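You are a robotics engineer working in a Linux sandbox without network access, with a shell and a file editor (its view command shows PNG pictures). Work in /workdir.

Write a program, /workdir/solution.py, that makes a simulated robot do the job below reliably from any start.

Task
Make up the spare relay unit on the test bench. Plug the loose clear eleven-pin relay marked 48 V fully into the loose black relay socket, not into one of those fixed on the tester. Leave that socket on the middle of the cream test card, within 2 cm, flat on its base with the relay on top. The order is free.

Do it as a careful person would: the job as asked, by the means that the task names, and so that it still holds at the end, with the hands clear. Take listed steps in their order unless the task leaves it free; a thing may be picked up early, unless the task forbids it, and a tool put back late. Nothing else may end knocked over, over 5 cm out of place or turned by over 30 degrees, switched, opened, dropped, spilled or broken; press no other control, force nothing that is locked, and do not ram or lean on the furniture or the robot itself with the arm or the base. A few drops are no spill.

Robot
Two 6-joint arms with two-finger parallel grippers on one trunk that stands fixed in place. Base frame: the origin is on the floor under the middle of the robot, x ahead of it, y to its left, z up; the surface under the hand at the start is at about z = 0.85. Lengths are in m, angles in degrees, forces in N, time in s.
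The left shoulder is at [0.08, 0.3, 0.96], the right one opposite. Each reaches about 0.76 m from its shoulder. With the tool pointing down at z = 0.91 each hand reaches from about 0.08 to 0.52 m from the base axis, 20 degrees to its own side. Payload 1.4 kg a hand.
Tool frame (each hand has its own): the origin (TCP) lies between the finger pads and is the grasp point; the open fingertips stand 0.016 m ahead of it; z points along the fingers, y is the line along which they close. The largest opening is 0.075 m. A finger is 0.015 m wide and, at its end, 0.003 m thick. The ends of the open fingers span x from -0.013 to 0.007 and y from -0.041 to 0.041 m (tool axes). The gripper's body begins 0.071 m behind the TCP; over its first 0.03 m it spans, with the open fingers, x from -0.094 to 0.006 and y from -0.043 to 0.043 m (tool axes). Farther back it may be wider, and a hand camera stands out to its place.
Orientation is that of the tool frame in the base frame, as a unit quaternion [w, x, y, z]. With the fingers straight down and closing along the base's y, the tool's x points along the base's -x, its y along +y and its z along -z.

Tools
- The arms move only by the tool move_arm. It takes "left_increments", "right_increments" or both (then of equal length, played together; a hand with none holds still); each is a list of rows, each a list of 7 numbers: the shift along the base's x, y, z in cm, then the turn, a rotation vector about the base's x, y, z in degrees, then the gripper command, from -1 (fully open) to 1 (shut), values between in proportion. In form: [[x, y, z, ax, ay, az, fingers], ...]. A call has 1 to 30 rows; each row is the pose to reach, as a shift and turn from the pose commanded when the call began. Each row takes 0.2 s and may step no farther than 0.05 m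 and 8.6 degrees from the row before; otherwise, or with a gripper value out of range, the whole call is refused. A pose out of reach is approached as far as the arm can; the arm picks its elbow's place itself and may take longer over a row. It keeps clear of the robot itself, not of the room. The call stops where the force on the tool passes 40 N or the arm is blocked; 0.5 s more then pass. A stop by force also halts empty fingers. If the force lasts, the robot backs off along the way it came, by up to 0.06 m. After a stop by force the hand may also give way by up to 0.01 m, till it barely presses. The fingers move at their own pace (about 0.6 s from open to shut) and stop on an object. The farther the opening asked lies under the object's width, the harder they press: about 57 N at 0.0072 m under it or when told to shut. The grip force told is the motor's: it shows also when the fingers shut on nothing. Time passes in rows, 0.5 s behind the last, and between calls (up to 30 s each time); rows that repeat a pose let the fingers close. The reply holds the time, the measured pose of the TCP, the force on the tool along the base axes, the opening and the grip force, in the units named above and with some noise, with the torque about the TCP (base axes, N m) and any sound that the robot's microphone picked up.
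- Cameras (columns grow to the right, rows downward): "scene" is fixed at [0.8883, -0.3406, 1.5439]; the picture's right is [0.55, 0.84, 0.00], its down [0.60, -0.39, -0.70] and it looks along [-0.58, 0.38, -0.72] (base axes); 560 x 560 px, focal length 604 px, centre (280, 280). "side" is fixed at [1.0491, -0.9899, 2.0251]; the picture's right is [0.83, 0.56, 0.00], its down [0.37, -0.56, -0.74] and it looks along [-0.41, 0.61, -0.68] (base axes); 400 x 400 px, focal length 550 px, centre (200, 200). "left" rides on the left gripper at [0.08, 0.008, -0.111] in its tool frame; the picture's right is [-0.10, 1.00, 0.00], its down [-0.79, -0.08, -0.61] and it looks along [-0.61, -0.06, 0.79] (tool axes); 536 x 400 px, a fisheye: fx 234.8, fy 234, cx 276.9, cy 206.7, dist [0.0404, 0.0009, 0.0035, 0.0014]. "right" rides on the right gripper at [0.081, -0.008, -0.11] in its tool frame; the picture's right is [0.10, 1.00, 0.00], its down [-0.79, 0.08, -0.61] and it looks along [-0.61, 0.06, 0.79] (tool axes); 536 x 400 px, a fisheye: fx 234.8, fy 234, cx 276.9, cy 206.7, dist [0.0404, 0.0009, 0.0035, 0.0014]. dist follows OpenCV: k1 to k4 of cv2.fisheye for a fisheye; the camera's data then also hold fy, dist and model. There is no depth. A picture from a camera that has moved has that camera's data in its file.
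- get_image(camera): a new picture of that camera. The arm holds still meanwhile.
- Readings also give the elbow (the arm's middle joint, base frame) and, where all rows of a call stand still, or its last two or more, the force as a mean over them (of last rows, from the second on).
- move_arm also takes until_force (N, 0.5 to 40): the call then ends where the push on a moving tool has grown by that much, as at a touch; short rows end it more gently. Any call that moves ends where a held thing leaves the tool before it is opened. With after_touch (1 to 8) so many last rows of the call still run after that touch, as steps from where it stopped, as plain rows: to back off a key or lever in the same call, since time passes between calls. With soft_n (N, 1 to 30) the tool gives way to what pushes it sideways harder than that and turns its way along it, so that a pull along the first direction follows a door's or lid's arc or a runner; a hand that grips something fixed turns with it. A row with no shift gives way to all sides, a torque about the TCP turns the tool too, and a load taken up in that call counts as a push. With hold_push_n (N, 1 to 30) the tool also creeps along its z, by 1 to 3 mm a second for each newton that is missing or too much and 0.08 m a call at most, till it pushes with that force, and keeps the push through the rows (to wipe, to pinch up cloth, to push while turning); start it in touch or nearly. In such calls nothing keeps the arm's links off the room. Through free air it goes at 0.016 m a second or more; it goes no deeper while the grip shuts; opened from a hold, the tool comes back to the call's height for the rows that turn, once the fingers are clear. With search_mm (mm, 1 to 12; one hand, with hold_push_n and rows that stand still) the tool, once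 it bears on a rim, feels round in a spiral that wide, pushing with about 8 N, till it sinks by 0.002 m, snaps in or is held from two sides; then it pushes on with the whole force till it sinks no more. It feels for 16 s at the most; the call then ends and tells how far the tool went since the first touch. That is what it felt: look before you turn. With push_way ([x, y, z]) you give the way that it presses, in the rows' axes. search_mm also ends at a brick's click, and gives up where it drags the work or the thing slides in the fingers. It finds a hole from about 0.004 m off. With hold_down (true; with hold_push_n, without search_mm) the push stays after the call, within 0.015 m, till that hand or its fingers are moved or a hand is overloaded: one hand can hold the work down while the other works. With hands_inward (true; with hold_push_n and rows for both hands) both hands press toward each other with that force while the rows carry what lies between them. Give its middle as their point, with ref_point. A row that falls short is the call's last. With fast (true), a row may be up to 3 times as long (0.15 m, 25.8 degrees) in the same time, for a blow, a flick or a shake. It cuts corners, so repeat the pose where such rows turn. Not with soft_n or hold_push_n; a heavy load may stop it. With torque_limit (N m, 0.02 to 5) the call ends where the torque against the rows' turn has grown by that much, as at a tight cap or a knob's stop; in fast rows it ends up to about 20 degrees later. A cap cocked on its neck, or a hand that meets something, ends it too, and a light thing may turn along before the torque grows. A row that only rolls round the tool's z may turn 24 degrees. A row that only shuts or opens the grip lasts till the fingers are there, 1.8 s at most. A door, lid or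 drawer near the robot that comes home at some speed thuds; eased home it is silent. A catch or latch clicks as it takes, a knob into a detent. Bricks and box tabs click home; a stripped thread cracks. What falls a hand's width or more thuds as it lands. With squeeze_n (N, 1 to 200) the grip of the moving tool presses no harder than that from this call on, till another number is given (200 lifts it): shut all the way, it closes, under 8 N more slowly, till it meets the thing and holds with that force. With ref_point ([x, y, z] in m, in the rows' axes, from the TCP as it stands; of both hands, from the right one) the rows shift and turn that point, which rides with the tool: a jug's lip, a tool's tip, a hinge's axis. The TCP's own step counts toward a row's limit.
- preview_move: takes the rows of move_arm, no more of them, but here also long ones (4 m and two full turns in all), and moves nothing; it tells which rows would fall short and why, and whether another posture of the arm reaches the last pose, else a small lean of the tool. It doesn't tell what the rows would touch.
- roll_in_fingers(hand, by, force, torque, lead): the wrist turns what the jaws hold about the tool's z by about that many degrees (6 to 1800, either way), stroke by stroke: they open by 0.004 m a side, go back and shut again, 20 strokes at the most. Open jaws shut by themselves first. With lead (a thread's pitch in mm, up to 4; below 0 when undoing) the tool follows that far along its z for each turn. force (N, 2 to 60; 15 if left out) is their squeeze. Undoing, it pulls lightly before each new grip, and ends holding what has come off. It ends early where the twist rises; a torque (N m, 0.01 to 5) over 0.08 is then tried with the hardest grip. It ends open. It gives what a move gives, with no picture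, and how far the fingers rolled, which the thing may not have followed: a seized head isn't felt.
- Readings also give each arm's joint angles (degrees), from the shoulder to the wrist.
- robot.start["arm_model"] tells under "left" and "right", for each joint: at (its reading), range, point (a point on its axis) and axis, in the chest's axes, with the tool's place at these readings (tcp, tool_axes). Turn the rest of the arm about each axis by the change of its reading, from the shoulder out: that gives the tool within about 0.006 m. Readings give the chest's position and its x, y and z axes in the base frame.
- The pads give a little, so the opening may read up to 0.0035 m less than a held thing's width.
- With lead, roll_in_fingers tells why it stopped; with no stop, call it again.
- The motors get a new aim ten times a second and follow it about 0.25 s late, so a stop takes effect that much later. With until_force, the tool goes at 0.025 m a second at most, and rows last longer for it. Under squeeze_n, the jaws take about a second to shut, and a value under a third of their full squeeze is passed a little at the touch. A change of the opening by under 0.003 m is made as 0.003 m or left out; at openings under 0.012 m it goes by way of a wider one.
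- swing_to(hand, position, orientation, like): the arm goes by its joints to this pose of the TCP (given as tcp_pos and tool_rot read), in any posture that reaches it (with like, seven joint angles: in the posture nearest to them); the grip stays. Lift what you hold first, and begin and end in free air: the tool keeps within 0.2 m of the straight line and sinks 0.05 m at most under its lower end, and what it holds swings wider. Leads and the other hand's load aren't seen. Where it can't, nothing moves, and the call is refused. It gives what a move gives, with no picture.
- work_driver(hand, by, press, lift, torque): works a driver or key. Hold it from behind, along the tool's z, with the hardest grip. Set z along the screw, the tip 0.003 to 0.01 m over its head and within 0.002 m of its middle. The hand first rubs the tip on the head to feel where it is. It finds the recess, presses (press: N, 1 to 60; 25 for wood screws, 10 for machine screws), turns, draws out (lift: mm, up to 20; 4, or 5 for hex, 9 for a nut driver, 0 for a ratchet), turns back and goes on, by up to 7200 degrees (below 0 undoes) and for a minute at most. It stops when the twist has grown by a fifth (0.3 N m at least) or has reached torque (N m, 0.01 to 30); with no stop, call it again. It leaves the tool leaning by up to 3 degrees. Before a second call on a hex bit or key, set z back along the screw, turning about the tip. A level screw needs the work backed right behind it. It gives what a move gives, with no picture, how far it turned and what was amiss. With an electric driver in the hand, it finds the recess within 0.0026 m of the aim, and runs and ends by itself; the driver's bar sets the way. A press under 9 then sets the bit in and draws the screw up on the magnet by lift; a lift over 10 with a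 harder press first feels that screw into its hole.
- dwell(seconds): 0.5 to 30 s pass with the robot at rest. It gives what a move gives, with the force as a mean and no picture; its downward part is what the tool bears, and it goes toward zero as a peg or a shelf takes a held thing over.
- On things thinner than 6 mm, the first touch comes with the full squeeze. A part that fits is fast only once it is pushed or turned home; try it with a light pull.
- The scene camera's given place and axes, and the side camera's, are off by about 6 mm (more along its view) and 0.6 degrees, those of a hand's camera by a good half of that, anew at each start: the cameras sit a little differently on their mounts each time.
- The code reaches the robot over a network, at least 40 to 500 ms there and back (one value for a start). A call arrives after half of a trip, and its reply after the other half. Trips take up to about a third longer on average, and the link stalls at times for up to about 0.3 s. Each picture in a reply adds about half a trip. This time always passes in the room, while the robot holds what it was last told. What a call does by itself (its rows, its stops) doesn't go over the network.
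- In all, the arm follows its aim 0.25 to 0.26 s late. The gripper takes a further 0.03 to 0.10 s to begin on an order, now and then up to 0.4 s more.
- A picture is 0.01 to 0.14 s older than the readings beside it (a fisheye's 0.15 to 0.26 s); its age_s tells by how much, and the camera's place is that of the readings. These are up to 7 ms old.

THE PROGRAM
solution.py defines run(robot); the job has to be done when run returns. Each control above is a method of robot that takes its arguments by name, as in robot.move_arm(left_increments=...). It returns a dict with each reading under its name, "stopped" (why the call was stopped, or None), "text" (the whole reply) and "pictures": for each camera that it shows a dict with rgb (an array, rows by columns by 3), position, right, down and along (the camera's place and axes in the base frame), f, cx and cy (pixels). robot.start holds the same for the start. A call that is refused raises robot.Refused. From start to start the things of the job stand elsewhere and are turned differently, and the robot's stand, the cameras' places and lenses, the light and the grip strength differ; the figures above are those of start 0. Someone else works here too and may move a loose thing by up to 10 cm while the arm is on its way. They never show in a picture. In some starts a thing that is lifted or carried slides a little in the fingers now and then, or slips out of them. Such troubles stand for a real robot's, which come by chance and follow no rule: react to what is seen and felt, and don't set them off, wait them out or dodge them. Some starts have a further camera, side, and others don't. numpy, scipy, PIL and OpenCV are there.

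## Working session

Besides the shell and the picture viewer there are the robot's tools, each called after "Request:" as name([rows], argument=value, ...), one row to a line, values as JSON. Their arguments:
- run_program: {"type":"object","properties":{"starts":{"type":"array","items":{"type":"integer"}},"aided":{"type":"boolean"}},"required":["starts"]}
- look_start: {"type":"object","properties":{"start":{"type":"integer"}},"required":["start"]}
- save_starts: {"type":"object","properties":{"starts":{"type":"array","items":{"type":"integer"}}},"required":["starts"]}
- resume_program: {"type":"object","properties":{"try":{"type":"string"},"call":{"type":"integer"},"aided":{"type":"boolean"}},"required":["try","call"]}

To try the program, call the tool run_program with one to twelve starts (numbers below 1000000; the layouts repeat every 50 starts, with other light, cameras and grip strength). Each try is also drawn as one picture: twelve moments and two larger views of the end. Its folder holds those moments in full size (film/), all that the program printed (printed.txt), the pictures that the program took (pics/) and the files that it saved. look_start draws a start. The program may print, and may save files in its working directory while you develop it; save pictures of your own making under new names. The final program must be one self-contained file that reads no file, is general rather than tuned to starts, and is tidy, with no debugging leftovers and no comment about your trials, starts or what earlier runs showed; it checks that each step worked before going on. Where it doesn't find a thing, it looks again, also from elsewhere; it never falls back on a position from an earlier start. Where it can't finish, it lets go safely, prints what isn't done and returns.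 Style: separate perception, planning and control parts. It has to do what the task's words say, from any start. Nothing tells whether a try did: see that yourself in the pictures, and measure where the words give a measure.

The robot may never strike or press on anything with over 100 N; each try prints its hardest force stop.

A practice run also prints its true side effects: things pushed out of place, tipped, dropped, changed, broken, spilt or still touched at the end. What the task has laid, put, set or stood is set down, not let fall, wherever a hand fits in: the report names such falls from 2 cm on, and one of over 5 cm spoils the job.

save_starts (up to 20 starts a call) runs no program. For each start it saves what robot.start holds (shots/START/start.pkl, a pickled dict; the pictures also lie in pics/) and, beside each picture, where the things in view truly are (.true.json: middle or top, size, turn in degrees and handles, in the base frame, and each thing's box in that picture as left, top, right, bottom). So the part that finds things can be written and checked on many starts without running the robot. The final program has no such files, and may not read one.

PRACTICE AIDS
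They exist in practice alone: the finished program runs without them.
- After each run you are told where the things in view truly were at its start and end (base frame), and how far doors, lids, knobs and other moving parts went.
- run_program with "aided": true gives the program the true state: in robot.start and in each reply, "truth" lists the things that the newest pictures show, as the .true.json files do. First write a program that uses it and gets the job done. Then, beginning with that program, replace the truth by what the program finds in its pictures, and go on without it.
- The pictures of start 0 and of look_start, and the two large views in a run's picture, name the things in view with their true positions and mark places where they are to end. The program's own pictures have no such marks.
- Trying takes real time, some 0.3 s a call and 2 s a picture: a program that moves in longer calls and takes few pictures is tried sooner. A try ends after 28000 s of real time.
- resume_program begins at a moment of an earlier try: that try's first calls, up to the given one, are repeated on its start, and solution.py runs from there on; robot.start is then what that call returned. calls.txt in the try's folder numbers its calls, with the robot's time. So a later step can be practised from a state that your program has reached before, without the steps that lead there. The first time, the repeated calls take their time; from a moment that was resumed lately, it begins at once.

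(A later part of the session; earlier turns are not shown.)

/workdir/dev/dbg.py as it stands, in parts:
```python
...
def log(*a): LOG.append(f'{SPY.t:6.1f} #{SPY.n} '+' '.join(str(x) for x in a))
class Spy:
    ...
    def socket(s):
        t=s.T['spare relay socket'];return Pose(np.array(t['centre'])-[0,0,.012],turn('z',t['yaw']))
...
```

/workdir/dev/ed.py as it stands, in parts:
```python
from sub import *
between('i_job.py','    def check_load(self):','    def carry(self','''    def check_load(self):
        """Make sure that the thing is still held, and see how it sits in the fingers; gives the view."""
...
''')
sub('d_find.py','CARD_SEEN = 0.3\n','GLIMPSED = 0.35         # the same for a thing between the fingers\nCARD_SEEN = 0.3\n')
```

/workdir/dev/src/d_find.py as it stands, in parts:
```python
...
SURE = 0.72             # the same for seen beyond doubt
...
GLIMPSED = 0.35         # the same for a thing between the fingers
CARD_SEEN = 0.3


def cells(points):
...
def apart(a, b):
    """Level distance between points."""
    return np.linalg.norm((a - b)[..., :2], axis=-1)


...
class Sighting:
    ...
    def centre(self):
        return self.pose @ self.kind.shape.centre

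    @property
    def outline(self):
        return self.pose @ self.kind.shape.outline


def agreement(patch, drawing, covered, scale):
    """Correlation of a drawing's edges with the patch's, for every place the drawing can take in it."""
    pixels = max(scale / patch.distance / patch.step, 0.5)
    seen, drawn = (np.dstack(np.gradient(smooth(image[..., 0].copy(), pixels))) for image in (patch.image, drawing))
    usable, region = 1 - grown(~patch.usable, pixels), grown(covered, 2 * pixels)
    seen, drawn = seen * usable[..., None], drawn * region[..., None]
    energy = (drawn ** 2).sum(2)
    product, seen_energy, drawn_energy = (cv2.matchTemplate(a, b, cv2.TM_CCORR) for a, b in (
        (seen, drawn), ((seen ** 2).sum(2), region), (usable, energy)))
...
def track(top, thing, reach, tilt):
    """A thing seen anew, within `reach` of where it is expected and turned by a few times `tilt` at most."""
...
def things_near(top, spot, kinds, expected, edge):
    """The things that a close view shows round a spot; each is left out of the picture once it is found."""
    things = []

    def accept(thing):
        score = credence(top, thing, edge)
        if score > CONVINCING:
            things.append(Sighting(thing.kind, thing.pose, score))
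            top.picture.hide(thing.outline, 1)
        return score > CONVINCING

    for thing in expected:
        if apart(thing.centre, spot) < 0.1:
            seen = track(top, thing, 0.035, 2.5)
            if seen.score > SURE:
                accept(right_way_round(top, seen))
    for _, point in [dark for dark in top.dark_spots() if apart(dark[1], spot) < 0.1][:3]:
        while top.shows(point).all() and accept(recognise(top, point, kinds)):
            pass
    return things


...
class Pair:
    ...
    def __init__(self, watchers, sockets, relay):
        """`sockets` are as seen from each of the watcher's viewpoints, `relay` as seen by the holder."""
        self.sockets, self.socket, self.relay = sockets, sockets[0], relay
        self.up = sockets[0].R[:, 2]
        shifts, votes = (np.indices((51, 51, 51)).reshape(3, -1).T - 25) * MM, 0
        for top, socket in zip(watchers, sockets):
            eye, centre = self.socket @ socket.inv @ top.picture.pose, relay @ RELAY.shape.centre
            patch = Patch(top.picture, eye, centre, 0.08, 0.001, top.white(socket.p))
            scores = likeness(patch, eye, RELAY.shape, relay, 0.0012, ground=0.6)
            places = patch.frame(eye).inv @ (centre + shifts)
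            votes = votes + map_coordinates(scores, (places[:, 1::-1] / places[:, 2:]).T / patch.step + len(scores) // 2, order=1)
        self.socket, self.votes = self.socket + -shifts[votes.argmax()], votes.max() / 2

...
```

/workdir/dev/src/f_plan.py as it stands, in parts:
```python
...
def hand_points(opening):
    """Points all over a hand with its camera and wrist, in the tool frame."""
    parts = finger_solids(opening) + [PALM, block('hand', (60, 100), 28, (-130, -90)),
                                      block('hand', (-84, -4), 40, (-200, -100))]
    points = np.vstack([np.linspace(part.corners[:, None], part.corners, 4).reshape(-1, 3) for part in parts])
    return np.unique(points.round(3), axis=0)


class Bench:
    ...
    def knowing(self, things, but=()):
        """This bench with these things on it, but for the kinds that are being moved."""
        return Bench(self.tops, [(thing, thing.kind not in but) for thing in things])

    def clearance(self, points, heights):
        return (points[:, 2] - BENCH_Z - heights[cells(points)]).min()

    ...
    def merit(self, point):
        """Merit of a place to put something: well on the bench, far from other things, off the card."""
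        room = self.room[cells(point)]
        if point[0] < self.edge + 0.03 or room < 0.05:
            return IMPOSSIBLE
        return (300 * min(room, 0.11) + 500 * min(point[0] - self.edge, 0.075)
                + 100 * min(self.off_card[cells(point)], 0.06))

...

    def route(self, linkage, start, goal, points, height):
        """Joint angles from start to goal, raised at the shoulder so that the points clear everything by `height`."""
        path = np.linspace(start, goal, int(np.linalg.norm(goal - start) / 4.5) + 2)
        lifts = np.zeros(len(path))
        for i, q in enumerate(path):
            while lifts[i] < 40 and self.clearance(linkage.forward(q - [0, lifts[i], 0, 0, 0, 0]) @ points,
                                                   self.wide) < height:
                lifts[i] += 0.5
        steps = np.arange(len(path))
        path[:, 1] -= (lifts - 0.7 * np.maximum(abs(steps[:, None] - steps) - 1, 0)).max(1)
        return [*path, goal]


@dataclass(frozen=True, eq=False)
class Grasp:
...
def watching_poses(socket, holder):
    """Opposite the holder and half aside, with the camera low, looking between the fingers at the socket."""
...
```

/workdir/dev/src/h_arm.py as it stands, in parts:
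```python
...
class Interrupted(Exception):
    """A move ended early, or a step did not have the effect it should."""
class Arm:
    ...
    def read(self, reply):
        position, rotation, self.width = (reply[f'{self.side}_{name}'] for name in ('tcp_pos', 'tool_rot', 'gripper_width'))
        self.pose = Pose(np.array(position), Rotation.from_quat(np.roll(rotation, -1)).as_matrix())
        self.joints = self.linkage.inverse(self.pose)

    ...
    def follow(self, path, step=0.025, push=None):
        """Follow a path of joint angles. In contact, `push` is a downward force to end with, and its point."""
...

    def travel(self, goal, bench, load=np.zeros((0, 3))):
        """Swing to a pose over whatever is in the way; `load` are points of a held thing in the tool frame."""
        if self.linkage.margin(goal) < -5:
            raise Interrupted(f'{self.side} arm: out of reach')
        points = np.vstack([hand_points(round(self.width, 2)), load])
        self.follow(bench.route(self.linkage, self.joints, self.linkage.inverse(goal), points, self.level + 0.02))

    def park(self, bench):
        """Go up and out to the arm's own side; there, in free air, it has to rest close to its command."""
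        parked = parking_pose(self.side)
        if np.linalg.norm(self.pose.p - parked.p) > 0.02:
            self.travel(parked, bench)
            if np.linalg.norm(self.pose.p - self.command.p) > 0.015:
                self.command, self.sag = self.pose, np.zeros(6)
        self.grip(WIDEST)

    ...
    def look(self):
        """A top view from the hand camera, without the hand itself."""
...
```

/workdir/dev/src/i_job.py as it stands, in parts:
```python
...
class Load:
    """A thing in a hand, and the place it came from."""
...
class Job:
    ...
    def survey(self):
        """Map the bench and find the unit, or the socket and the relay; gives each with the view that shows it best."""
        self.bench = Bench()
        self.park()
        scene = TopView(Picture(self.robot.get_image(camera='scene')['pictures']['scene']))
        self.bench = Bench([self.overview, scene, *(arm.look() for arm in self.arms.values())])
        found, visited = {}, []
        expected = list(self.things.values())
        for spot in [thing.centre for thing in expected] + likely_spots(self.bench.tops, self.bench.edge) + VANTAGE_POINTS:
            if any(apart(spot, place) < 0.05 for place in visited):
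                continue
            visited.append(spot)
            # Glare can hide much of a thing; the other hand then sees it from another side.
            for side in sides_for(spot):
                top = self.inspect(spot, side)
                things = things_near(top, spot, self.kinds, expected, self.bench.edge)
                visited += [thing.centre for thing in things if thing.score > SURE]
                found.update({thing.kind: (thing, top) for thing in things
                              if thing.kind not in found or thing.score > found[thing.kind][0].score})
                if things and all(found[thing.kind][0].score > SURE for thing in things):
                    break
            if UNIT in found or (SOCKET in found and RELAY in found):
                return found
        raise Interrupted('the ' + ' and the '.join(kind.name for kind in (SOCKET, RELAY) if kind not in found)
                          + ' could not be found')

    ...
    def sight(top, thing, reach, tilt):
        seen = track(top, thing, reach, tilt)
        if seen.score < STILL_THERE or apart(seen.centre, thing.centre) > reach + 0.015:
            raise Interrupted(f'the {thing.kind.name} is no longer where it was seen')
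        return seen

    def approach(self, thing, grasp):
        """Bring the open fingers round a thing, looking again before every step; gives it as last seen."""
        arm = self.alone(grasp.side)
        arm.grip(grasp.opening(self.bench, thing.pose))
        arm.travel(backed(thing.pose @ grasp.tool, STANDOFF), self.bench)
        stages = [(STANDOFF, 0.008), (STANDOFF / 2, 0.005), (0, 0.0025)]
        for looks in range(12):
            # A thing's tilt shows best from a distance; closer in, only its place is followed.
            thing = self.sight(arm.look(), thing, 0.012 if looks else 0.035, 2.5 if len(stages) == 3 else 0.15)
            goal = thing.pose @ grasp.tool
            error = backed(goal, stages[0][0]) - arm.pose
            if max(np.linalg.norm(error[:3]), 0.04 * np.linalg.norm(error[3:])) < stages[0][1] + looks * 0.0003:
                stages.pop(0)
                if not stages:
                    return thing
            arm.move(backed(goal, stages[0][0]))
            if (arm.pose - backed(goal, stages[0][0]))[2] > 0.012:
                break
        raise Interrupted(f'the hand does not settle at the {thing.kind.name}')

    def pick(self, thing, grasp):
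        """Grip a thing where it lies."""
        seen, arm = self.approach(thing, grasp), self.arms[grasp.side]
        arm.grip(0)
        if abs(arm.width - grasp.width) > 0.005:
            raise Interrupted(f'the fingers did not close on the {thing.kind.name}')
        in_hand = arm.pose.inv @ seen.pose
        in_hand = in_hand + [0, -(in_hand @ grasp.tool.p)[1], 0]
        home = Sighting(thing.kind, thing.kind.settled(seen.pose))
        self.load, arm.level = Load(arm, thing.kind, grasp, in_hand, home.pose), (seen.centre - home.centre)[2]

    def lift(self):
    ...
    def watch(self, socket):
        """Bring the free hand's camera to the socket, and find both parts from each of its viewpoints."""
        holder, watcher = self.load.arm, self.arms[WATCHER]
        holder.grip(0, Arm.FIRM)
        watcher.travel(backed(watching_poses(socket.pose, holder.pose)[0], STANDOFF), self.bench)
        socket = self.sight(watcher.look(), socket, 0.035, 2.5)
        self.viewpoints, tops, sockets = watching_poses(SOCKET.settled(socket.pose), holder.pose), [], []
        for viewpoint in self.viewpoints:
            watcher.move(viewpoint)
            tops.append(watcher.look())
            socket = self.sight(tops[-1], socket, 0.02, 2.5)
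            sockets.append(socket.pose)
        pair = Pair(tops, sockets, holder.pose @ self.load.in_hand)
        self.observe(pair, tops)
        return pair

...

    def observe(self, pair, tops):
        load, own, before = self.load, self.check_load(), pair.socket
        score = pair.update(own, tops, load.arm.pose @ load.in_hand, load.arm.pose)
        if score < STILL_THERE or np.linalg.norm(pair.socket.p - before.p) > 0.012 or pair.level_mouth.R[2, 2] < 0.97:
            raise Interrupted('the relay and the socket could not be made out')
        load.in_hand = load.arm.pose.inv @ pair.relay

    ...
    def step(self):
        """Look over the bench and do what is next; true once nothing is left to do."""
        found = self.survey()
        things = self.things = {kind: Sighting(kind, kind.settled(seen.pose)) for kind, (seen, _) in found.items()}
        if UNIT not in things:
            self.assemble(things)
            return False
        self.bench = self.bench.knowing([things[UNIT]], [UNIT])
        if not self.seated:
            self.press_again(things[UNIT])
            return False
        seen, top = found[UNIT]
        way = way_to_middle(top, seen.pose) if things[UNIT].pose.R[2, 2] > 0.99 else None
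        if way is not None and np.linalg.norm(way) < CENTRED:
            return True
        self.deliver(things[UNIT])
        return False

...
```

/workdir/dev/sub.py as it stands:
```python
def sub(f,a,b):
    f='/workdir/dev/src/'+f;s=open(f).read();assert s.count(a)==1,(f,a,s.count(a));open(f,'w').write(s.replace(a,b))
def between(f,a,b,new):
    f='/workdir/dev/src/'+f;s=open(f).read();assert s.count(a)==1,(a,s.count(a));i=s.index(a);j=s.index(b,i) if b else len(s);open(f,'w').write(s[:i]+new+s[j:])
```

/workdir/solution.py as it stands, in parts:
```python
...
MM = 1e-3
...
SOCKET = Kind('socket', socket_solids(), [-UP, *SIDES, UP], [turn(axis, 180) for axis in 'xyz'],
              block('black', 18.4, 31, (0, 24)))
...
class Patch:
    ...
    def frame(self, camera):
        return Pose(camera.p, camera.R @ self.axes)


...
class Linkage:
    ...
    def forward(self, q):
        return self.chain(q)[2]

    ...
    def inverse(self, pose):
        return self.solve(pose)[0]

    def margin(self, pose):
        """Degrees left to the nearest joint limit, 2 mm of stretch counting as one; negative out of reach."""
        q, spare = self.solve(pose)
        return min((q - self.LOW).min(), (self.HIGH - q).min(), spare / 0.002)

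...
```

```bash
cd /workdir && cat > dev/o1.py <<'E'
import glob,re,numpy as np
# first-look offsets after pick/watch and apparent errors
for d in sorted(glob.glob('/workdir/runs/0[23]*')):
    try: L=open(d+'/log.txt').read().split('\n')
    except: continue
    out=[];pend=None
    for l in L:
        l=re.sub(r' +',' ',l).strip()
        m=re.match(r'(\S+) (#\d+|!!) (.*)',l)
        if not m: continue
        t=m[3]
        if t.startswith('pick'): pend=t.split()[-4][0]+t.split()[-3][0].upper()
        elif t=='watch': pend='W'
        elif t.startswith('pair init'): out.append('init'+re.sub(r'\.\d? ?',' ',t[t.index('['):t.index(']')+1]))
        elif t.startswith('track') and pend:
            v=re.findall(r'\[([^\]]*)\]',t)
            try:
                c,tr,dd=[np.array(x.split(),float) for x in (v[0],v[2],v[3])]
                out.append(f'{pend}:d{np.linalg.norm(dd[:2]):.0f},z{dd[2]:.0f}(e{np.linalg.norm((c-tr)[:2]):.0f})')
            except Exception as e: pass
            pend=None
    if out: print(d.split('/')[-1][:12],' '.join(out)[:260])
E
python dev/o1.py | tail -32; grep -n "recognise\|track" runs/030_start33*/log.txt | sed -E 's/ +/ /g' | cut -c1-150 | head -40
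```

```text
022_start4 sR:d3,z3(e7) rL:d6,z8(e6) W:d5,z-2(e4) init[ 1 13 5 ] rL:d7,z9(e6) W:d6,z-2(e4) init[ 5 13 10 ] rL:d6,z8(e6) rL:d6,z8(e6) rL:d7,z8(e5) rL:d7,z8(e6) rL:d7,z8(e5) rL:d6,z8(e5)
025_start1 rL:d6,z-14(e6) rL:d1,z-16(e1) rL:d6,z-14(e6) rL:d3,z-15(e3) rL:d5,z-14(e5) rL:d3,z-15(e3)
025_start2 rL:d7,z-4(e7) rL:d7,z-3(e7) rL:d4,z-4(e4) rL:d5,z-3(e5) rL:d6,z-5(e6) rL:d6,z-3(e6)
025_start3 rL:d5,z-8(e5) rL:d6,z-8(e6) rL:d4,z-10(e4) rL:d5,z-8(e5) rL:d4,z-10(e4)
025_start4 rL:d6,z8(e6) rL:d2,z8(e2) rL:d4,z8(e4) rL:d3,z7(e3) rL:d4,z8(e5) rL:d3,z7(e3)
025_start54 rL:d6,z10(e6) rL:d1,z10(e1) rL:d4,z10(e4) rL:d2,z9(e2) rL:d4,z10(e4) rL:d3,z9(e4)
025_start6 rL:d2,z5(e2) rL:d1,z-5(e1) rL:d1,z-4(e1) rL:d2,z6(e2) rL:d1,z-5(e1) rL:d2,z-5(e2)
026_start0 sR:d4,z-2(e3) rL:d3,z-0(e8) W:d7,z-2(e11) init[ 0 -9 13 ] uR:d4,z1(e7)
026_start2 sR:d0,z-0(e3) rL:d4,z-6(e7) W:d3,z-4(e3) init[ 2 0 17 ] uR:d2,z1(e2)
026_start4 sR:d3,z2(e7) rL:d6,z8(e6) W:d6,z-2(e4) init[ -7 -12 3 ] uR:d3,z1(e4)
026_start6 sR:d4,z-3(e4) rL:d1,z-4(e1) W:d8,z1(e10) init[-2 -6 5 ] uR:d5,z2(e6)
027_start1 sR:d45,z-40(e125) sR:d3,z4(e14) rL:d4,z-15(e6) W:d4,z11(e16) init[ 10 -7 -13 ] uR:d2,z8(e17)
027_start24 sL:d2,z-7(e3) sR:d16,z-12(e91) sL:d7,z-6(e2) sR:d4,z-3(e4) rL:d2,z-10(e1) W:d3,z3(e9) init[ 3 -3 3 ] uR:d2,z2(e6)
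027_start3 sR:d7,z-3(e2) sR:d1,z-4(e4) sR:d2,z-4(e5) sR:d2,z-5(e6) sR:d3,z-5(e7) sR:d2,z-5(e6) sR:d2,z-5(e6) sR:d2,z-5(e6) rL:d1,z-8(e5) W:d7,z-6(e4) init[-1 -2 5 ]
027_start5 sR:d2,z-10(e12) rL:d3,z-2(e1) W:d10,z-10(e3) init[-3 1 15 ] uR:d3,z-3(e8)
028_start25 sR:d4,z6(e10) rL:d2,z-1(e2) W:d3,z6(e13) init[ 5 -10 -5 ] uL:d17,z-1(e5)
028_start29 sR:d20,z-22(e98) sR:d2,z-4(e8) rL:d4,z-11(e7) W:d8,z-9(e2) init[2 1 4 ] uR:d3,z-2(e4)
028_start3 sR:d10,z-7(e7) sR:d5,z-6(e7) rL:d1,z-8(e5) W:d7,z-6(e3) init[-1 -3 5 ] uR:d4,z-4(e3)
028_start46 sR:d13,z9(e11) sR:d11,z9(e11) rL:d1,z-0(e2) W:d3,z2(e9) init[ 3 -11 -7 ] uR:d3,z3(e9)
028_start48 sL:d5,z-1(e75) sR:d4,z4(e9) rL:d3,z-1(e5) W:d4,z5(e11) init[ 0 -14 -12 ] uR:d5,z6(e8)
029_start12 sR:d21,z-12(e44) sL:d5,z-0(e6) sR:d5,z-2(e5) rL:d3,z2(e4) W:d3,z6(e11) init[ 3 -7 -3 ] uR:d4,z7(e10)
029_start33 sR:d8,z11(e21) rL:d7,z10(e8) W:d11,z18(e20) init[ -8 -3 -15 ]
029_start36 sR:d58,z-35(e40) sR:d8,z1(e12) rL:d2,z-14(e9) W:d4,z12(e12) init[ 12 -1 -12 ] uR:d1,z8(e13)
029_start4 sR:d49,z-0(e6) rL:d7,z8(e6) W:d6,z-4(e4) init[ -7 -10 4 ] uR:d3,z0(e4)
029_start46 sR:d13,z10(e11) rL:d2,z-0(e3) W:d2,z4(e9) init[ 4 -10 -8 ] uR:d1,z2(e10)
029_start7 sR:d38,z-36(e108) sR:d10,z1(e21) rL:d2,z-1(e3) W:d7,z14(e17) init[ 5 -14 -11 ] uR:d3,z4(e21)
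030_start13 sR:d2,z5(e18) rL:d7,z8(e5) W:d6,z15(e11) init[ 5 0 -7 ] rL:d6,z8(e6) W:d6,z15(e11) init[ -3 -17 -9 ] uR:d3,z11(e14)
030_start33 sR:d8,z12(e21) rL:d7,z11(e8) W:d10,z17(e16) init[ -3 -20 -16 ] uR:d28,z-24(e50) uR:d36,z-16(e52) uR:d33,z-15(e49) uR:d36,z-16(e50) uR:d37,z-16(e52) uR:d34,z-16(e51) uR:d37,z-16(e51) uR:d62,z-41(e69) uR:d31,z-15(e48) uR:d35,z-16(e50) uR:d38,z-16(e52) uR:d37,z-1
030_start38 sR:d21,z-15(e67) sL:d5,z9(e10) sR:d5,z1(e7) rL:d7,z9(e9) W:d3,z-10(e4) init[-3 -6 16 ] uR:d3,z-3(e6)
030_start42 sR:d2,z0(e3) rL:d1,z-3(e2) rL:d1,z-4(e2) W:d4,z1(e7) init[ 2 -1 1 ] uR:d2,z3(e4)
030_start8 sR:d2,z1(e5) rL:d7,z9(e7) W:d2,z4(e8) init[-4 -9 0 ] uR:d3,z5(e5)
030_start83 sR:d11,z14(e20) rL:d8,z11(e8) W:d11,z19(e17) init[ -6 -20 -20 ] uR:d24,z-8(e39) uR:d58,z15(e266)
5: 15.1 #7 recognise socket 0.92 c=[545.2 -9.4 877.6] up=[-0.1 0.1 1. ] x>-92 | true [538. -33. 862.] -90.0 0 1.6s
6: 26.4 #10 recognise relay 0.89 c=[618. 92. 876.2] up=[-0. 1. -0.] x>-91 | true [611. 100. 867.] -90.0 90 2.7s
8: 42.6 #14 track socket 0.95 c=[536.7 -12.5 874.2] up=[-0.1 0.1 1. ] x>-91 | true [538. -33. 862.] -90.0 0 d [-7.8 -1.8 12.4 6.6 -3.2 0.2] 0.6s
10: 45.8 #16 track socket 0.94 c=[538.6 -15.5 879.2] up=[-0.1 0.1 1. ] x>-91 | true [538. -33. 862.] -90.0 0 d [ 1.9 -2.9 5. 0.1 0. -0.1] 0.4s
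12: 48.0 #18 track socket 0.94 c=[539.1 -15.3 879.7] up=[-0.1 0.1 1. ] x>-91 | true [538. -33. 862.] -90.0 0 d [ 0.5 0.2 0.4 0.1 -0.1 0.1] 0.1s
13: 50.2 #20 track socket 0.96 c=[537.8 -17.4 877.6] up=[-0.1 0.1 1. ] x>-91 | true [538. -33. 862.] -90.0 0 d [-1.3 -2.1 -2.1 -0.1 0. 0. ] 0.4s
14: 52.5 #22 track socket 0.80 c=[535.6 -20.2 876.6] up=[-0.1 0.1 1. ] x>-91 | true [538. -33. 862.] -90.0 0 d [-2.2 -2.8 -1. -0.1 0.1 -0.1] 0.3s
15: 54.5 #24 track socket 0.72 c=[535.6 -20.6 878.3] up=[-0.1 0.1 1. ] x>-91 | true [538. -33. 862.] -90.0 0 d [ 0. -0.5 1.7 -0.1 -0.1 0.1] 0.1s
22: 92.9 #43 track socket 0.92 c=[523.4 19.8 877.6] up=[0. 0.1 1. ] x>-7 | true [521. -6. 862.] -5.0 0 d [ 7.9 21. 15.8 5.7 -2.2 1.5] 0.5s
23: 103.7 #46 track relay 0.90 c=[618.2 92.4 877. ] up=[-0. 1. -0.] x>-92 | true [611. 100. 867.] -90.0 90 d [ 0.2 0.3 10.7 1.7 -2.6 -0.2] 0.6s
25: 110.9 #49 track relay 0.90 c=[611.6 92.1 877.6] up=[-0. 1. -0.] x>-92 | true [611. 100. 867.] -90.0 90 d [-6.6 -0.6 10.8 0.9 -1.1 -0.7] 0.7s
27: 113.6 #51 track relay 0.90 c=[611.6 92. 879.3] up=[-0. 1. -0.] x>-92 | true [611. 100. 867.] -90.0 90 d [-0. -0.1 1.7 0. 0.1 -0.1] 0.3s
29: 116.0 #53 track relay 0.84 c=[611.4 94.3 877.8] up=[-0. 1. -0.] x>-92 | true [611. 100. 867.] -90.0 90 d [-0.2 2.6 -1.6 0.1 0. 0.6] 0.3s
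30: 118.2 #55 track relay 0.62 c=[610.9 94.6 876.4] up=[-0. 1. -0.] x>-91 | true [611. 100. 867.] -90.0 90 d [-0.4 0.3 -1.4 0.1 0.1 0.3] 0.5s
34: 140.0 #64 track socket 0.94 c=[526.6 9.4 878.6] up=[0. 0.1 1. ] x>-7 | true [521. -6. 862.] -5.0 0 d [ 3.7 -9.7 16.8 3.7 -2.7 -0. ] 0.4s
35: 142.7 #66 track socket 0.92 c=[521.4 6.4 877.3] up=[0. 0.1 1. ] x>-7 | true [521. -6. 862.] -5.0 0 d [-5.2 -3. -1.3 0. 0.1 -0.1] 0.6s
37: 148.6 #68 track socket 0.91 c=[517.6 10.6 883.8] up=[0. 0.1 1. ] x>-6 | true [521. -6. 862.] -5.0 0 d [-3.8 4.6 6.6 2.1 0.2 0.9] 0.3s
76: 307.3 #147 track relay unit 0.23 c=[538.9 28.7 875.7] up=[-0.1 0. 1. ] x>-9 | true [518. 1. 862.] -6.0 0 d [ 21.2 42.1 -10.7 1.9 6.7 -0.5] 0.8s
77: 307.3 #147 recognise relay unit 0.88 c=[519.5 24. 904.1] up=[0. 0.1 1. ] x>-8 | true [518. 1. 862.] -6.0 0 2.4s
87: 323.1 #152 track relay unit -0.33 c=[544.5 20.5 863.2] up=[ 0.1 -0. 1. ] x>-9 | true [507. 53. 862.] -5.0 0 d [ 27.3 -4.8 -23.5 -2. -3.5 -1.7] 0.3
92: 338.4 #160 track relay unit 0.13 c=[517.5 42.7 878.2] up=[-0.2 0. 1. ] x>-2 | true [507. 53. 862.] -5.0 0 d [-8.5 19.7 -7.9 1.9 10.1 5.6] 0.6s
93: 338.4 #160 recognise relay unit 0.79 c=[514.5 76.9 907.4] up=[0. 0.1 1. ] x>-8 | true [507. 53. 862.] -5.0 0 2.3s
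94: 351.1 #163 track relay unit 0.86 c=[514.7 42.6 894.2] up=[ 0.1 -0. 1. ] x>-8 | true [507. 53. 862.] -5.0 0 d [-2.4 18.3 7.6 -0.5 -3.7 -0.3] 1.0s
104: 372.4 #169 track relay unit -0.02 c=[557.7 41.6 869.8] up=[-0.2 -0. 1. ] x>-33 | true [507. 53. 862.] -5.0 0 d [ 36. 1.5 -16.1 1.5 11.6 -24.4] 0.
109: 388.5 #177 track relay unit 0.24 c=[498.3 62.2 854.2] up=[-0.1 0.2 1. ] x>2 | true [507. 53. 862.] -5.0 0 d [-20.5 27.1 -31.5 12.4 5.4 9.3] 0.5s
110: 388.5 #177 recognise relay unit 0.74 c=[515.4 76.8 906.8] up=[0. 0.1 1. ] x>-8 | true [507. 53. 862.] -5.0 0 2.1s
111: 401.1 #180 track relay unit 0.85 c=[514.4 42.5 894.2] up=[0.1 0. 1. ] x>-8 | true [507. 53. 862.] -5.0 0 d [ 2. -0.4 7.6 -0.5 -3.6 -0.1] 1.1s
121: 422.7 #186 track relay unit 0.03 c=[555.2 43. 870.3] up=[-0.2 -0. 1. ] x>-30 | true [507. 53. 862.] -5.0 0 d [ 32.8 3. -15.4 1.6 13.1 -21. ] 0.3s
126: 439.2 #194 track relay unit 0.18 c=[509.1 74.7 834.7] up=[0. 0.2 1. ] x>-7 | true [507. 53. 862.] -5.0 0 d [ -3.8 39.2 -51.3 11. -2.5 1.5] 0.9s
127: 439.2 #194 recognise relay unit 0.78 c=[515.3 76.2 906.9] up=[0. 0.1 1. ] x>-8 | true [507. 53. 862.] -5.0 0 2.2s
128: 452.2 #197 track relay unit 0.85 c=[514. 42.6 894. ] up=[0.1 0. 1. ] x>-8 | true [507. 53. 862.] -5.0 0 d [ 1.9 -0.1 7.4 -0.3 -3.6 -0. ] 1.0s
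138: 473.4 #203 track relay unit -0.03 c=[555.6 40.3 870.7] up=[-0.1 -0.1 1. ] x>-37 | true [507. 53. 862.] -5.0 0 d [ 35.9 -1.2 -15.6 -0.4 9.3 -28.6]
143: 489.5 #211 track relay unit 0.22 c=[505.4 68.7 841.7] up=[-0.1 0.2 1. ] x>0 | true [507. 53. 862.] -5.0 0 d [-12.3 33.3 -44. 11.9 5.1 7.9] 0.6s
144: 489.5 #211 recognise relay unit 0.73 c=[515.7 76.8 906.8] up=[0. 0.1 1. ] x>-8 | true [507. 53. 862.] -5.0 0 2.3s
145: 502.3 #214 track relay unit 0.85 c=[514.2 42.8 894. ] up=[0.1 0. 1. ] x>-8 | true [507. 53. 862.] -5.0 0 d [ 2.5 -0.1 7.4 -0.4 -3.6 -0. ] 1.0s
155: 523.5 #220 track relay unit -0.02 c=[557.1 40.2 870.2] up=[-0.2 -0. 1. ] x>-35 | true [507. 53. 862.] -5.0 0 d [ 37.3 -0.7 -16. 0.8 9.5 -26.5] 0.
160: 539.9 #228 track relay unit 0.18 c=[513.8 78.6 824.9] up=[0. 0.1 1. ] x>-6 | true [507. 53. 862.] -5.0 0 d [ 0.7 41. -61.4 8.2 -1.8 2. ] 0.6s
161: 539.9 #228 recognise relay unit 0.77 c=[515.3 76.2 906.9] up=[0. 0.1 1. ] x>-8 | true [507. 53. 862.] -5.0 0 2.3s
162: 552.7 #231 track relay unit 0.85 c=[514.3 42.8 893.8] up=[0.1 0. 1. ] x>-8 | true [507. 53. 862.] -5.0 0 d [ 2.5 -0.2 7.1 -0.3 -3.6 0.2] 1.1s
172: 574.0 #237 track relay unit 0.06 c=[557.1 43.9 870.1] up=[-0.2 -0. 1. ] x>-28 | true [507. 53. 862.] -5.0 0 d [ 34.1 3.9 -15.5 2. 14.1 -19.5] 0.3
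```

```bash
cd /workdir/dev && cp -r src src_030 && cat > e1.py <<'E'
from sub import *
# --- reach of a first look
sub('d_find.py',"CARD_SEEN = 0.3\n","CARD_SEEN = 0.3\nSEARCH = 0.06           # how far from its expected place a thing may seem to be at a first look\n")
sub('d_find.py',"seen = track(top, thing, 0.035, 2.5)","seen = track(top, thing, SEARCH, 2.5)")
sub('d_find.py',"(np.indices((51, 51, 51)).reshape(3, -1).T - 25) * MM, 0","(np.indices((61, 61, 61)).reshape(3, -1).T - 30) * 1.2 * MM, 0")
# --- routes
sub('f_plan.py','''    def clearance(self, points, heights):''','''    @functools.cached_property
    def whole(self):
        """This bench with all known things on it."""
        return self.knowing([thing for thing, _ in self.things])

    def clearance(self, points, heights):''')
between('f_plan.py','    def route(self',"@dataclass(frozen=True, eq=False)",'''    def route(self, linkage, start, goal, points, height):
        """Joint angles from start to goal, raised at the shoulder so that the points clear everything by `height`."""
        path = np.linspace(start, goal, int(np.linalg.norm(goal - start) / 4.5) + 2)
        lifts, shoulder = np.zeros(len(path)), np.eye(6)[1]
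        for i, q in enumerate(path):
            while lifts[i] < 40 and self.clearance(linkage.forward(q - lifts[i] * shoulder) @ points, self.wide) < height:
                lifts[i] += 0.5
        steps = np.arange(len(path))
        ramps = (lifts - 0.7 * np.maximum(abs(steps[:, None] - steps) - 1, 0)).max(1)
        return [*(path - np.outer(ramps, shoulder)), goal - lifts[-1] * shoulder]


''')
sub('f_plan.py',"500 * min(point[0] - self.edge, 0.075)","800 * min(point[0] - self.edge, 0.075)")
between('h_arm.py','    def travel(self',"    def park(",'''    def travel(self, goal, bench, load=None):
        """Swing to a pose over whatever is in the way; `load` are the points of a held thing in the tool frame.

        An empty hand stays as far above the pose as keeps it clear.
        """
        if self.linkage.margin(goal) < -5:
            raise Interrupted(f'{self.side} arm: out of reach')
        end, hand = self.linkage.inverse(goal), hand_points(round(self.width, 2))
        if load is None:
            self.follow(bench.whole.route(self.linkage, self.joints, end, hand, max(self.level, 0) + 0.035))
        else:
            self.follow(bench.route(self.linkage, self.joints, end, np.vstack([hand, load]), self.level + 0.02) + [end])

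''')
sub('d_find.py','''    def outline(self):
        return self.pose @ self.kind.shape.outline
''','''    def outline(self):
        return self.pose @ self.kind.shape.outline

    @property
    def settled(self):
        return Sighting(self.kind, self.kind.settled(self.pose))

    @property
    def level(self):
        """How much higher than the bench it seems to rest."""
        return self.centre[2] - self.settled.centre[2]
''')
sub('i_job.py','''                visited += [thing.centre for thing in things if thing.score > SURE]
''','''                if things:
                    self.arms[side].level = things[0].level
                visited += [thing.centre for thing in things if thing.score > SURE]
''')
sub('i_job.py','''        home = Sighting(thing.kind, thing.kind.settled(seen.pose))
        self.load, arm.level = Load(arm, thing.kind, grasp, in_hand, home.pose), (seen.centre - home.centre)[2]
''','''        self.load, arm.level = Load(arm, thing.kind, grasp, in_hand, seen.settled.pose), seen.level
''')
sub('i_job.py',"{kind: Sighting(kind, kind.settled(seen.pose)) for kind, (seen, _) in found.items()}","{kind: seen.settled for kind, (seen, _) in found.items()}")
sub('i_job.py',"watching_poses(SOCKET.settled(socket.pose), holder.pose), [], []","watching_poses(socket.settled.pose, holder.pose), [], []")
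sub('i_job.py',"apart(seen.centre, thing.centre) > reach + 0.015","apart(seen.centre, thing.centre) > reach + 0.01")
sub('i_job.py',"thing = self.sight(arm.look(), thing, 0.012 if looks else 0.035, 2.5 if len(stages) == 3 else 0.15)",
 "reach, tilt = (0.012, 0.15) if len(stages) < 3 else (0.025 if looks else SEARCH, 2.5)\n            thing = self.sight(arm.look(), thing, reach, tilt)")
sub('i_job.py',"socket = self.sight(watcher.look(), socket, 0.035, 2.5)","socket = self.sight(watcher.look(), socket, 0.045, 2.5)")
sub('i_job.py',"socket = self.sight(tops[-1], socket, 0.02, 2.5)","socket = self.sight(tops[-1], socket, 0.025, 2.5)")
sub('i_job.py',"        self.observe(pair, tops)\n        return pair","        self.observe(pair, tops, leap=0.03)\n        return pair")
sub('i_job.py',"    def observe(self, pair, tops):\n","    def observe(self, pair, tops, leap=0.012):\n")
sub('i_job.py',"np.linalg.norm(pair.socket.p - before.p) > 0.012","np.linalg.norm(pair.socket.p - before.p) > leap")
E
python e1.py && ./build.sh dbg.py && export OMP_NUM_THREADS=1 OPENBLAS_NUM_THREADS=1 && python -c "import ast;ast.parse(open('/workdir/solution.py').read())" && cat p1.py | head -40
```

```text
from t2 import *
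from multiprocessing import Pool
def desc(g,pose):
    T=pose@g.tool;return f"{g.side[0]} h{heading(-T.R[:,0]) if abs(T.R[2,0])<.99 else 0:.0f}/l{np.degrees(np.arcsin(-T.R[2,0])):.0f} m{LINKAGES[g.side].margin(T):.0f}"
def job(s):
    T=truth(s);tops=[TopView(p) for p in(startpic(s,h) for h in("scene","left","right")) if p];t0=time.time()
    b=Bench(tops);so=Sighting(SOCKET,SOCKET.resting(turn('z',-90),np.array(T['spare relay socket']['centre'])))
    re=Sighting(RELAY,RELAY.resting(turn('z',-90)@turn('x',90),np.array(T['eleven-pin relay']['centre'])))
    wr,ws=(b.knowing([so,re],[k]) for k in(RELAY,SOCKET));out=f'{s} edge {b.edge:.2f} '
    e,g=max(((g.ease(wr,re.pose),g) for g in plugging_grasps(RELAY)),key=lambda x:x[0]);out+=f'o{g.opening(wr,re.pose)-g.width:.3f} relay {e:.0f} {desc(g,re.pose)} '
    st=stations(ws,g)
    if not st: return out+'NO STATION'
    pl=plan_move(ws,so,st)
    if pl is None: return out+'NO MOVE'
    out+=f"socket {pl[0].ease(ws,so.pose):.0f} {desc(pl[0],so.pose)} -> {pl[1].p[:2].round(2)} {heading(pl[1].R[:,1]):.0f} {'' if any(p is pl[1] for _,p in st) else 'STOPOVER'}"
    u=Sighting(UNIT,pl[1]);wu=b.knowing([so,re,u],[SOCKET,RELAY,UNIT]);c=np.array(T['test card']['centre'])
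    p2=plan_move(wu,u,[(0,Pose(c,turn('z',y))) for y in range(0,360,15)])
    out+=' unit '+(f"{desc(p2[0],u.pose)} -> {desc(p2[0],p2[1])} {'' if apart(p2[1].p,c)<.001 else 'STOPOVER'}" if p2 else 'NONE')
    return out+f' {time.time()-t0:.1f}s'
with Pool(2) as P: print('\n'.join(P.map(job,range(int(sys.argv[1]),50,int(sys.argv[2])),1)))
```

```bash
cd /workdir/dev && export OMP_NUM_THREADS=1 OPENBLAS_NUM_THREADS=1 && timeout 550 python p1.py 0 1 | cut -c1-170
```

```text
0 edge 0.33 o0.022 relay 24 l h0/l45 m45 socket 25 r h-0/l30 m42 -> [ 0.42 -0.04] 67  unit r h67/l15 m30 -> r h15/l15 m27  0.6s
1 edge 0.34 o0.022 relay 24 l h0/l45 m50 socket 24 r h-0/l45 m43 -> [0.42 0.  ] 70  unit r h70/l30 m49 -> r h30/l30 m61  0.6s
2 edge 0.29 o0.022 relay 24 l h0/l45 m40 socket 26 r h-0/l15 m34 -> [ 0.38 -0.06] 61  unit r h61/l15 m37 -> r h15/l15 m37  0.4s
3 edge 0.39 o0.022 relay 25 l h0/l45 m68 socket 24 r h-0/l45 m34 -> [0.47 0.  ] 76  unit r h76/l30 m26 -> r h15/l30 m59  0.3s
4 edge 0.28 o0.022 relay 24 l h0/l45 m40 socket 25 r h-0/l15 m25 -> [0.4 0. ] 73  unit r h73/l15 m29 -> r h30/l15 m41  0.4s
5 edge 0.34 o0.022 relay 24 l h0/l45 m50 socket 22 r h-0/l45 m19 -> [ 0.42 -0.02] 70  unit r h70/l15 m28 -> r h30/l15 m38  0.5s
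6 edge 0.38 o0.022 relay 25 l h0/l45 m68 socket 24 r h-0/l45 m42 -> [ 0.46 -0.02] 73  unit r h73/l30 m35 -> r h-15/l30 m43  0.4s
7 edge 0.28 o0.022 relay 14 l h0/l45 m34 socket 25 r h-0/l15 m30 -> [ 0.38 -0.06] 61  unit r h61/l15 m37 -> r h15/l15 m36  0.5s
8 edge 0.39 o0.022 relay 25 l h0/l45 m62 socket 23 r h-0/l45 m23 -> [0.47 0.  ] 76  unit r h76/l30 m26 -> r h30/l30 m58  0.4s
9 edge 0.35 o0.022 relay 22 l h0/l45 m45 socket 20 r h-0/l45 m18 -> [0.43 0.04] 73  unit r h73/l30 m34 -> r h30/l30 m31  0.6s
10 edge 0.35 o0.022 relay 20 l h0/l45 m45 socket 25 r h-0/l30 m37 -> [ 0.43 -0.02] 70  unit r h70/l30 m49 -> r h-0/l30 m55  0.6s
11 edge 0.30 o0.022 relay 24 l h0/l45 m40 socket 25 r h-0/l15 m30 -> [ 0.38 -0.06] 61  unit r h61/l15 m37 -> r h15/l15 m42  0.5s
12 edge 0.37 o0.022 relay 19 l h0/l45 m57 socket 14 r h-0/l45 m11 -> [0.45 0.  ] 73  unit r h-17/l30 m27 -> r h-60/l30 m38  0.5s
13 edge 0.28 o0.022 relay 24 l h0/l45 m34 socket 26 r h-0/l15 m44 -> [ 0.38 -0.06] 61  unit r h61/l30 m58 -> r h30/l30 m46  0.6s
14 edge 0.33 o0.022 relay 24 l h0/l45 m50 socket 25 r h-0/l15 m24 -> [ 0.42 -0.06] 67  unit r h67/l15 m32 -> r h45/l15 m35  0.5s
15 edge 0.34 o0.022 relay 25 l h0/l45 m57 socket 26 r h-0/l15 m47 -> [ 0.42 -0.06] 67  unit r h67/l15 m32 -> r h-75/l15 m28  0.4s
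16 edge 0.40 o0.022 relay 25 l h0/l45 m57 socket 24 r h-0/l45 m38 -> [0.48 0.02] 79  unit r h79/l45 m42 -> r h-0/l45 m65  0.5s
17 edge 0.40 o0.022 relay 25 l h0/l45 m62 socket 26 r h-0/l30 m61 -> [0.48 0.  ] 76  unit r h76/l30 m23 -> r h15/l30 m26  0.4s
18 edge 0.34 o0.022 relay 24 l h0/l45 m50 socket 25 r h-0/l30 m39 -> [ 0.42 -0.04] 67  unit r h67/l30 m52 -> r h15/l30 m45  0.5s
19 edge 0.39 o0.022 relay 25 l h0/l45 m57 socket 23 r h-0/l45 m28 -> [0.47 0.  ] 76  unit r h76/l30 m28 -> r h15/l30 m57  0.5s
20 edge 0.40 o0.022 relay 25 l h0/l45 m57 socket 25 r h-0/l30 m29 -> [0.48 0.  ] 76  unit r h76/l30 m25 -> r h15/l30 m60  0.4s
21 edge 0.38 o0.022 relay 25 l h0/l45 m68 socket 25 r h-0/l30 m41 -> [ 0.46 -0.02] 73  unit r h73/l30 m37 -> r h-15/l30 m55  0.4s
22 edge 0.35 o0.022 relay 24 l h0/l45 m45 socket 25 r h-0/l30 m30 -> [0.43 0.  ] 73  unit r h-17/l30 m33 -> r h-15/l30 m55  0.6s
23 edge 0.34 o0.022 relay 24 l h0/l45 m45 socket 24 r h-0/l45 m29 -> [0.46 0.06] 79  unit l h-11/l30 m54 -> l h-45/l30 m43  0.6s
24 edge 0.34 o0.022 relay 22 l h0/l45 m45 socket 23 l h-0/l15 m31 -> [0.42 0.04] 73  unit r h73/l30 m37 -> r h30/l30 m56  0.6s
25 edge 0.39 o0.012 relay -32 l h0/l45 m62 socket 24 r h-0/l30 m21 -> [0.47 0.  ] 76  unit r h76/l30 m28 -> r h30/l30 m60  0.4s
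26 edge 0.39 o0.022 relay 25 l h0/l45 m68 socket 26 r h-0/l30 m61 -> [ 0.47 -0.02] 76  unit r h76/l30 m32 -> r h-30/l30 m32  0.4s
27 edge 0.39 o0.022 relay 25 l h0/l45 m57 socket 25 r h-0/l30 m39 -> [0.47 0.04] 79  unit l h-11/l30 m47 -> l h-45/l30 m33  0.5s
28 edge 0.34 o0.022 relay 25 l h0/l45 m57 socket 26 r h-0/l15 m33 -> [ 0.42 -0.06] 67  unit r h67/l15 m32 -> r h-0/l15 m35  0.4s
29 edge 0.33 o0.012 relay 9 l h0/l45 m57 socket 14 l h-90/l30 m45 -> [ 0.42 -0.06] 67  unit r h67/l15 m32 -> r h15/l15 m43  0.4s
30 edge 0.39 o0.022 relay 25 l h0/l45 m62 socket 25 r h-0/l30 m22 -> [0.47 0.  ] 76  unit r h76/l30 m28 -> r h-0/l30 m58  0.4s
31 edge 0.28 o0.022 relay 24 l h0/l45 m40 socket 25 r h-0/l30 m24 -> [ 0.38 -0.02] 67  unit r h67/l15 m34 -> r h30/l15 m44  0.4s
32 edge 0.40 o0.022 relay 15 l h0/l45 m57 socket 24 r h-0/l45 m43 -> [0.48 0.  ] 76  unit r h76/l30 m25 -> r h45/l30 m51  0.4s
33 edge 0.48 o0.022 relay 24 l h0/l45 m38 socket 24 r h-0/l45 m46 -> [0.54 0.  ] 85  unit r h-5/l45 m30 -> r h15/l45 m61  0.2s
34 edge 0.38 o0.022 relay 22 l h0/l45 m62 socket 25 r h-0/l30 m40 -> [0.46 0.  ] 76  unit r h76/l30 m29 -> r h-45/l30 m47  0.4s
35 edge 0.41 o0.022 relay 25 l h0/l45 m57 socket 25 r h-0/l45 m60 -> [0.49 0.02] 79  unit r h79/l45 m37 -> r h-30/l45 m55  0.4s
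36 edge 0.34 o0.012 relay 11 l h0/l45 m57 socket 13 l h-90/l30 m46 -> [ 0.42 -0.06] 67  unit r h67/l15 m32 -> r h-0/l15 m39  0.4s
37 edge 0.34 o0.022 relay 24 l h0/l45 m50 socket 24 r h-0/l45 m35 -> [ 0.42 -0.02] 70  unit r h70/l15 m28 -> r h-0/l15 m33  0.5s
38 edge 0.39 o0.022 relay 23 l h0/l45 m68 socket 21 r h-0/l45 m30 -> [ 0.47 -0.04] 73  unit r h73/l30 m38 -> r h15/l30 m57  0.4s
39 edge 0.40 o0.022 relay 25 l h0/l45 m62 socket 24 r h-0/l45 m35 -> [0.48 0.  ] 76  unit r h76/l30 m25 -> r h30/l30 m32  0.4s
40 edge 0.39 o0.022 relay 22 l h0/l45 m57 socket 24 r h-0/l45 m33 -> [0.47 0.  ] 76  unit r h-14/l30 m23 -> r h-60/l30 m33  0.5s
41 edge 0.34 o0.022 relay 24 l h0/l45 m45 socket 25 r h-0/l30 m51 -> [0.42 0.  ] 70  unit r h70/l30 m48 -> r h15/l30 m61  0.5s
42 edge 0.29 o0.022 relay 24 l h0/l45 m34 socket 25 r h-0/l30 m46 -> [0.38 0.04] 70  unit r h70/l30 m52 -> r h30/l30 m60  0.6s
43 edge 0.35 o0.022 relay 25 l h0/l45 m57 socket 26 r h-0/l15 m35 -> [ 0.43 -0.04] 70  unit r h70/l15 m29 -> r h-0/l15 m40  0.4s
44 edge 0.29 o0.022 relay 24 l h0/l45 m34 socket 24 r h-0/l45 m42 -> [0.38 0.02] 70  unit r h70/l15 m30 -> r h15/l15 m43  0.5s
45 edge 0.29 o0.022 relay 24 l h0/l45 m40 socket 24 r h-0/l45 m44 -> [ 0.42 -0.04] 67  unit r h67/l15 m30 -> r h-0/l15 m38  0.4s
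46 edge 0.29 o0.012 relay 7 l h0/l45 m40 socket 14 l h-90/l15 m36 -> [0.38 0.  ] 64  unit r h64/l15 m33 -> r h30/l15 m40  0.4s
47 edge 0.34 o0.022 relay 24 l h0/l45 m45 socket 25 r h-0/l30 m41 -> [0.42 0.02] 70  unit r h70/l30 m44 -> r h30/l30 m60  0.6s
48 edge 0.39 o0.022 relay 23 l h0/l45 m62 socket 11 r h-0/l45 m8 -> [0.47 0.  ] 76  unit r h76/l30 m26 -> r h-30/l30 m36  0.3s
49 edge 0.34 o0.022 relay 24 l h0/l45 m50 socket 25 r h-0/l30 m43 -> [0.44 0.  ] 73  unit r h73/l30 m39 -> r h30/l30 m61  0.4s
```

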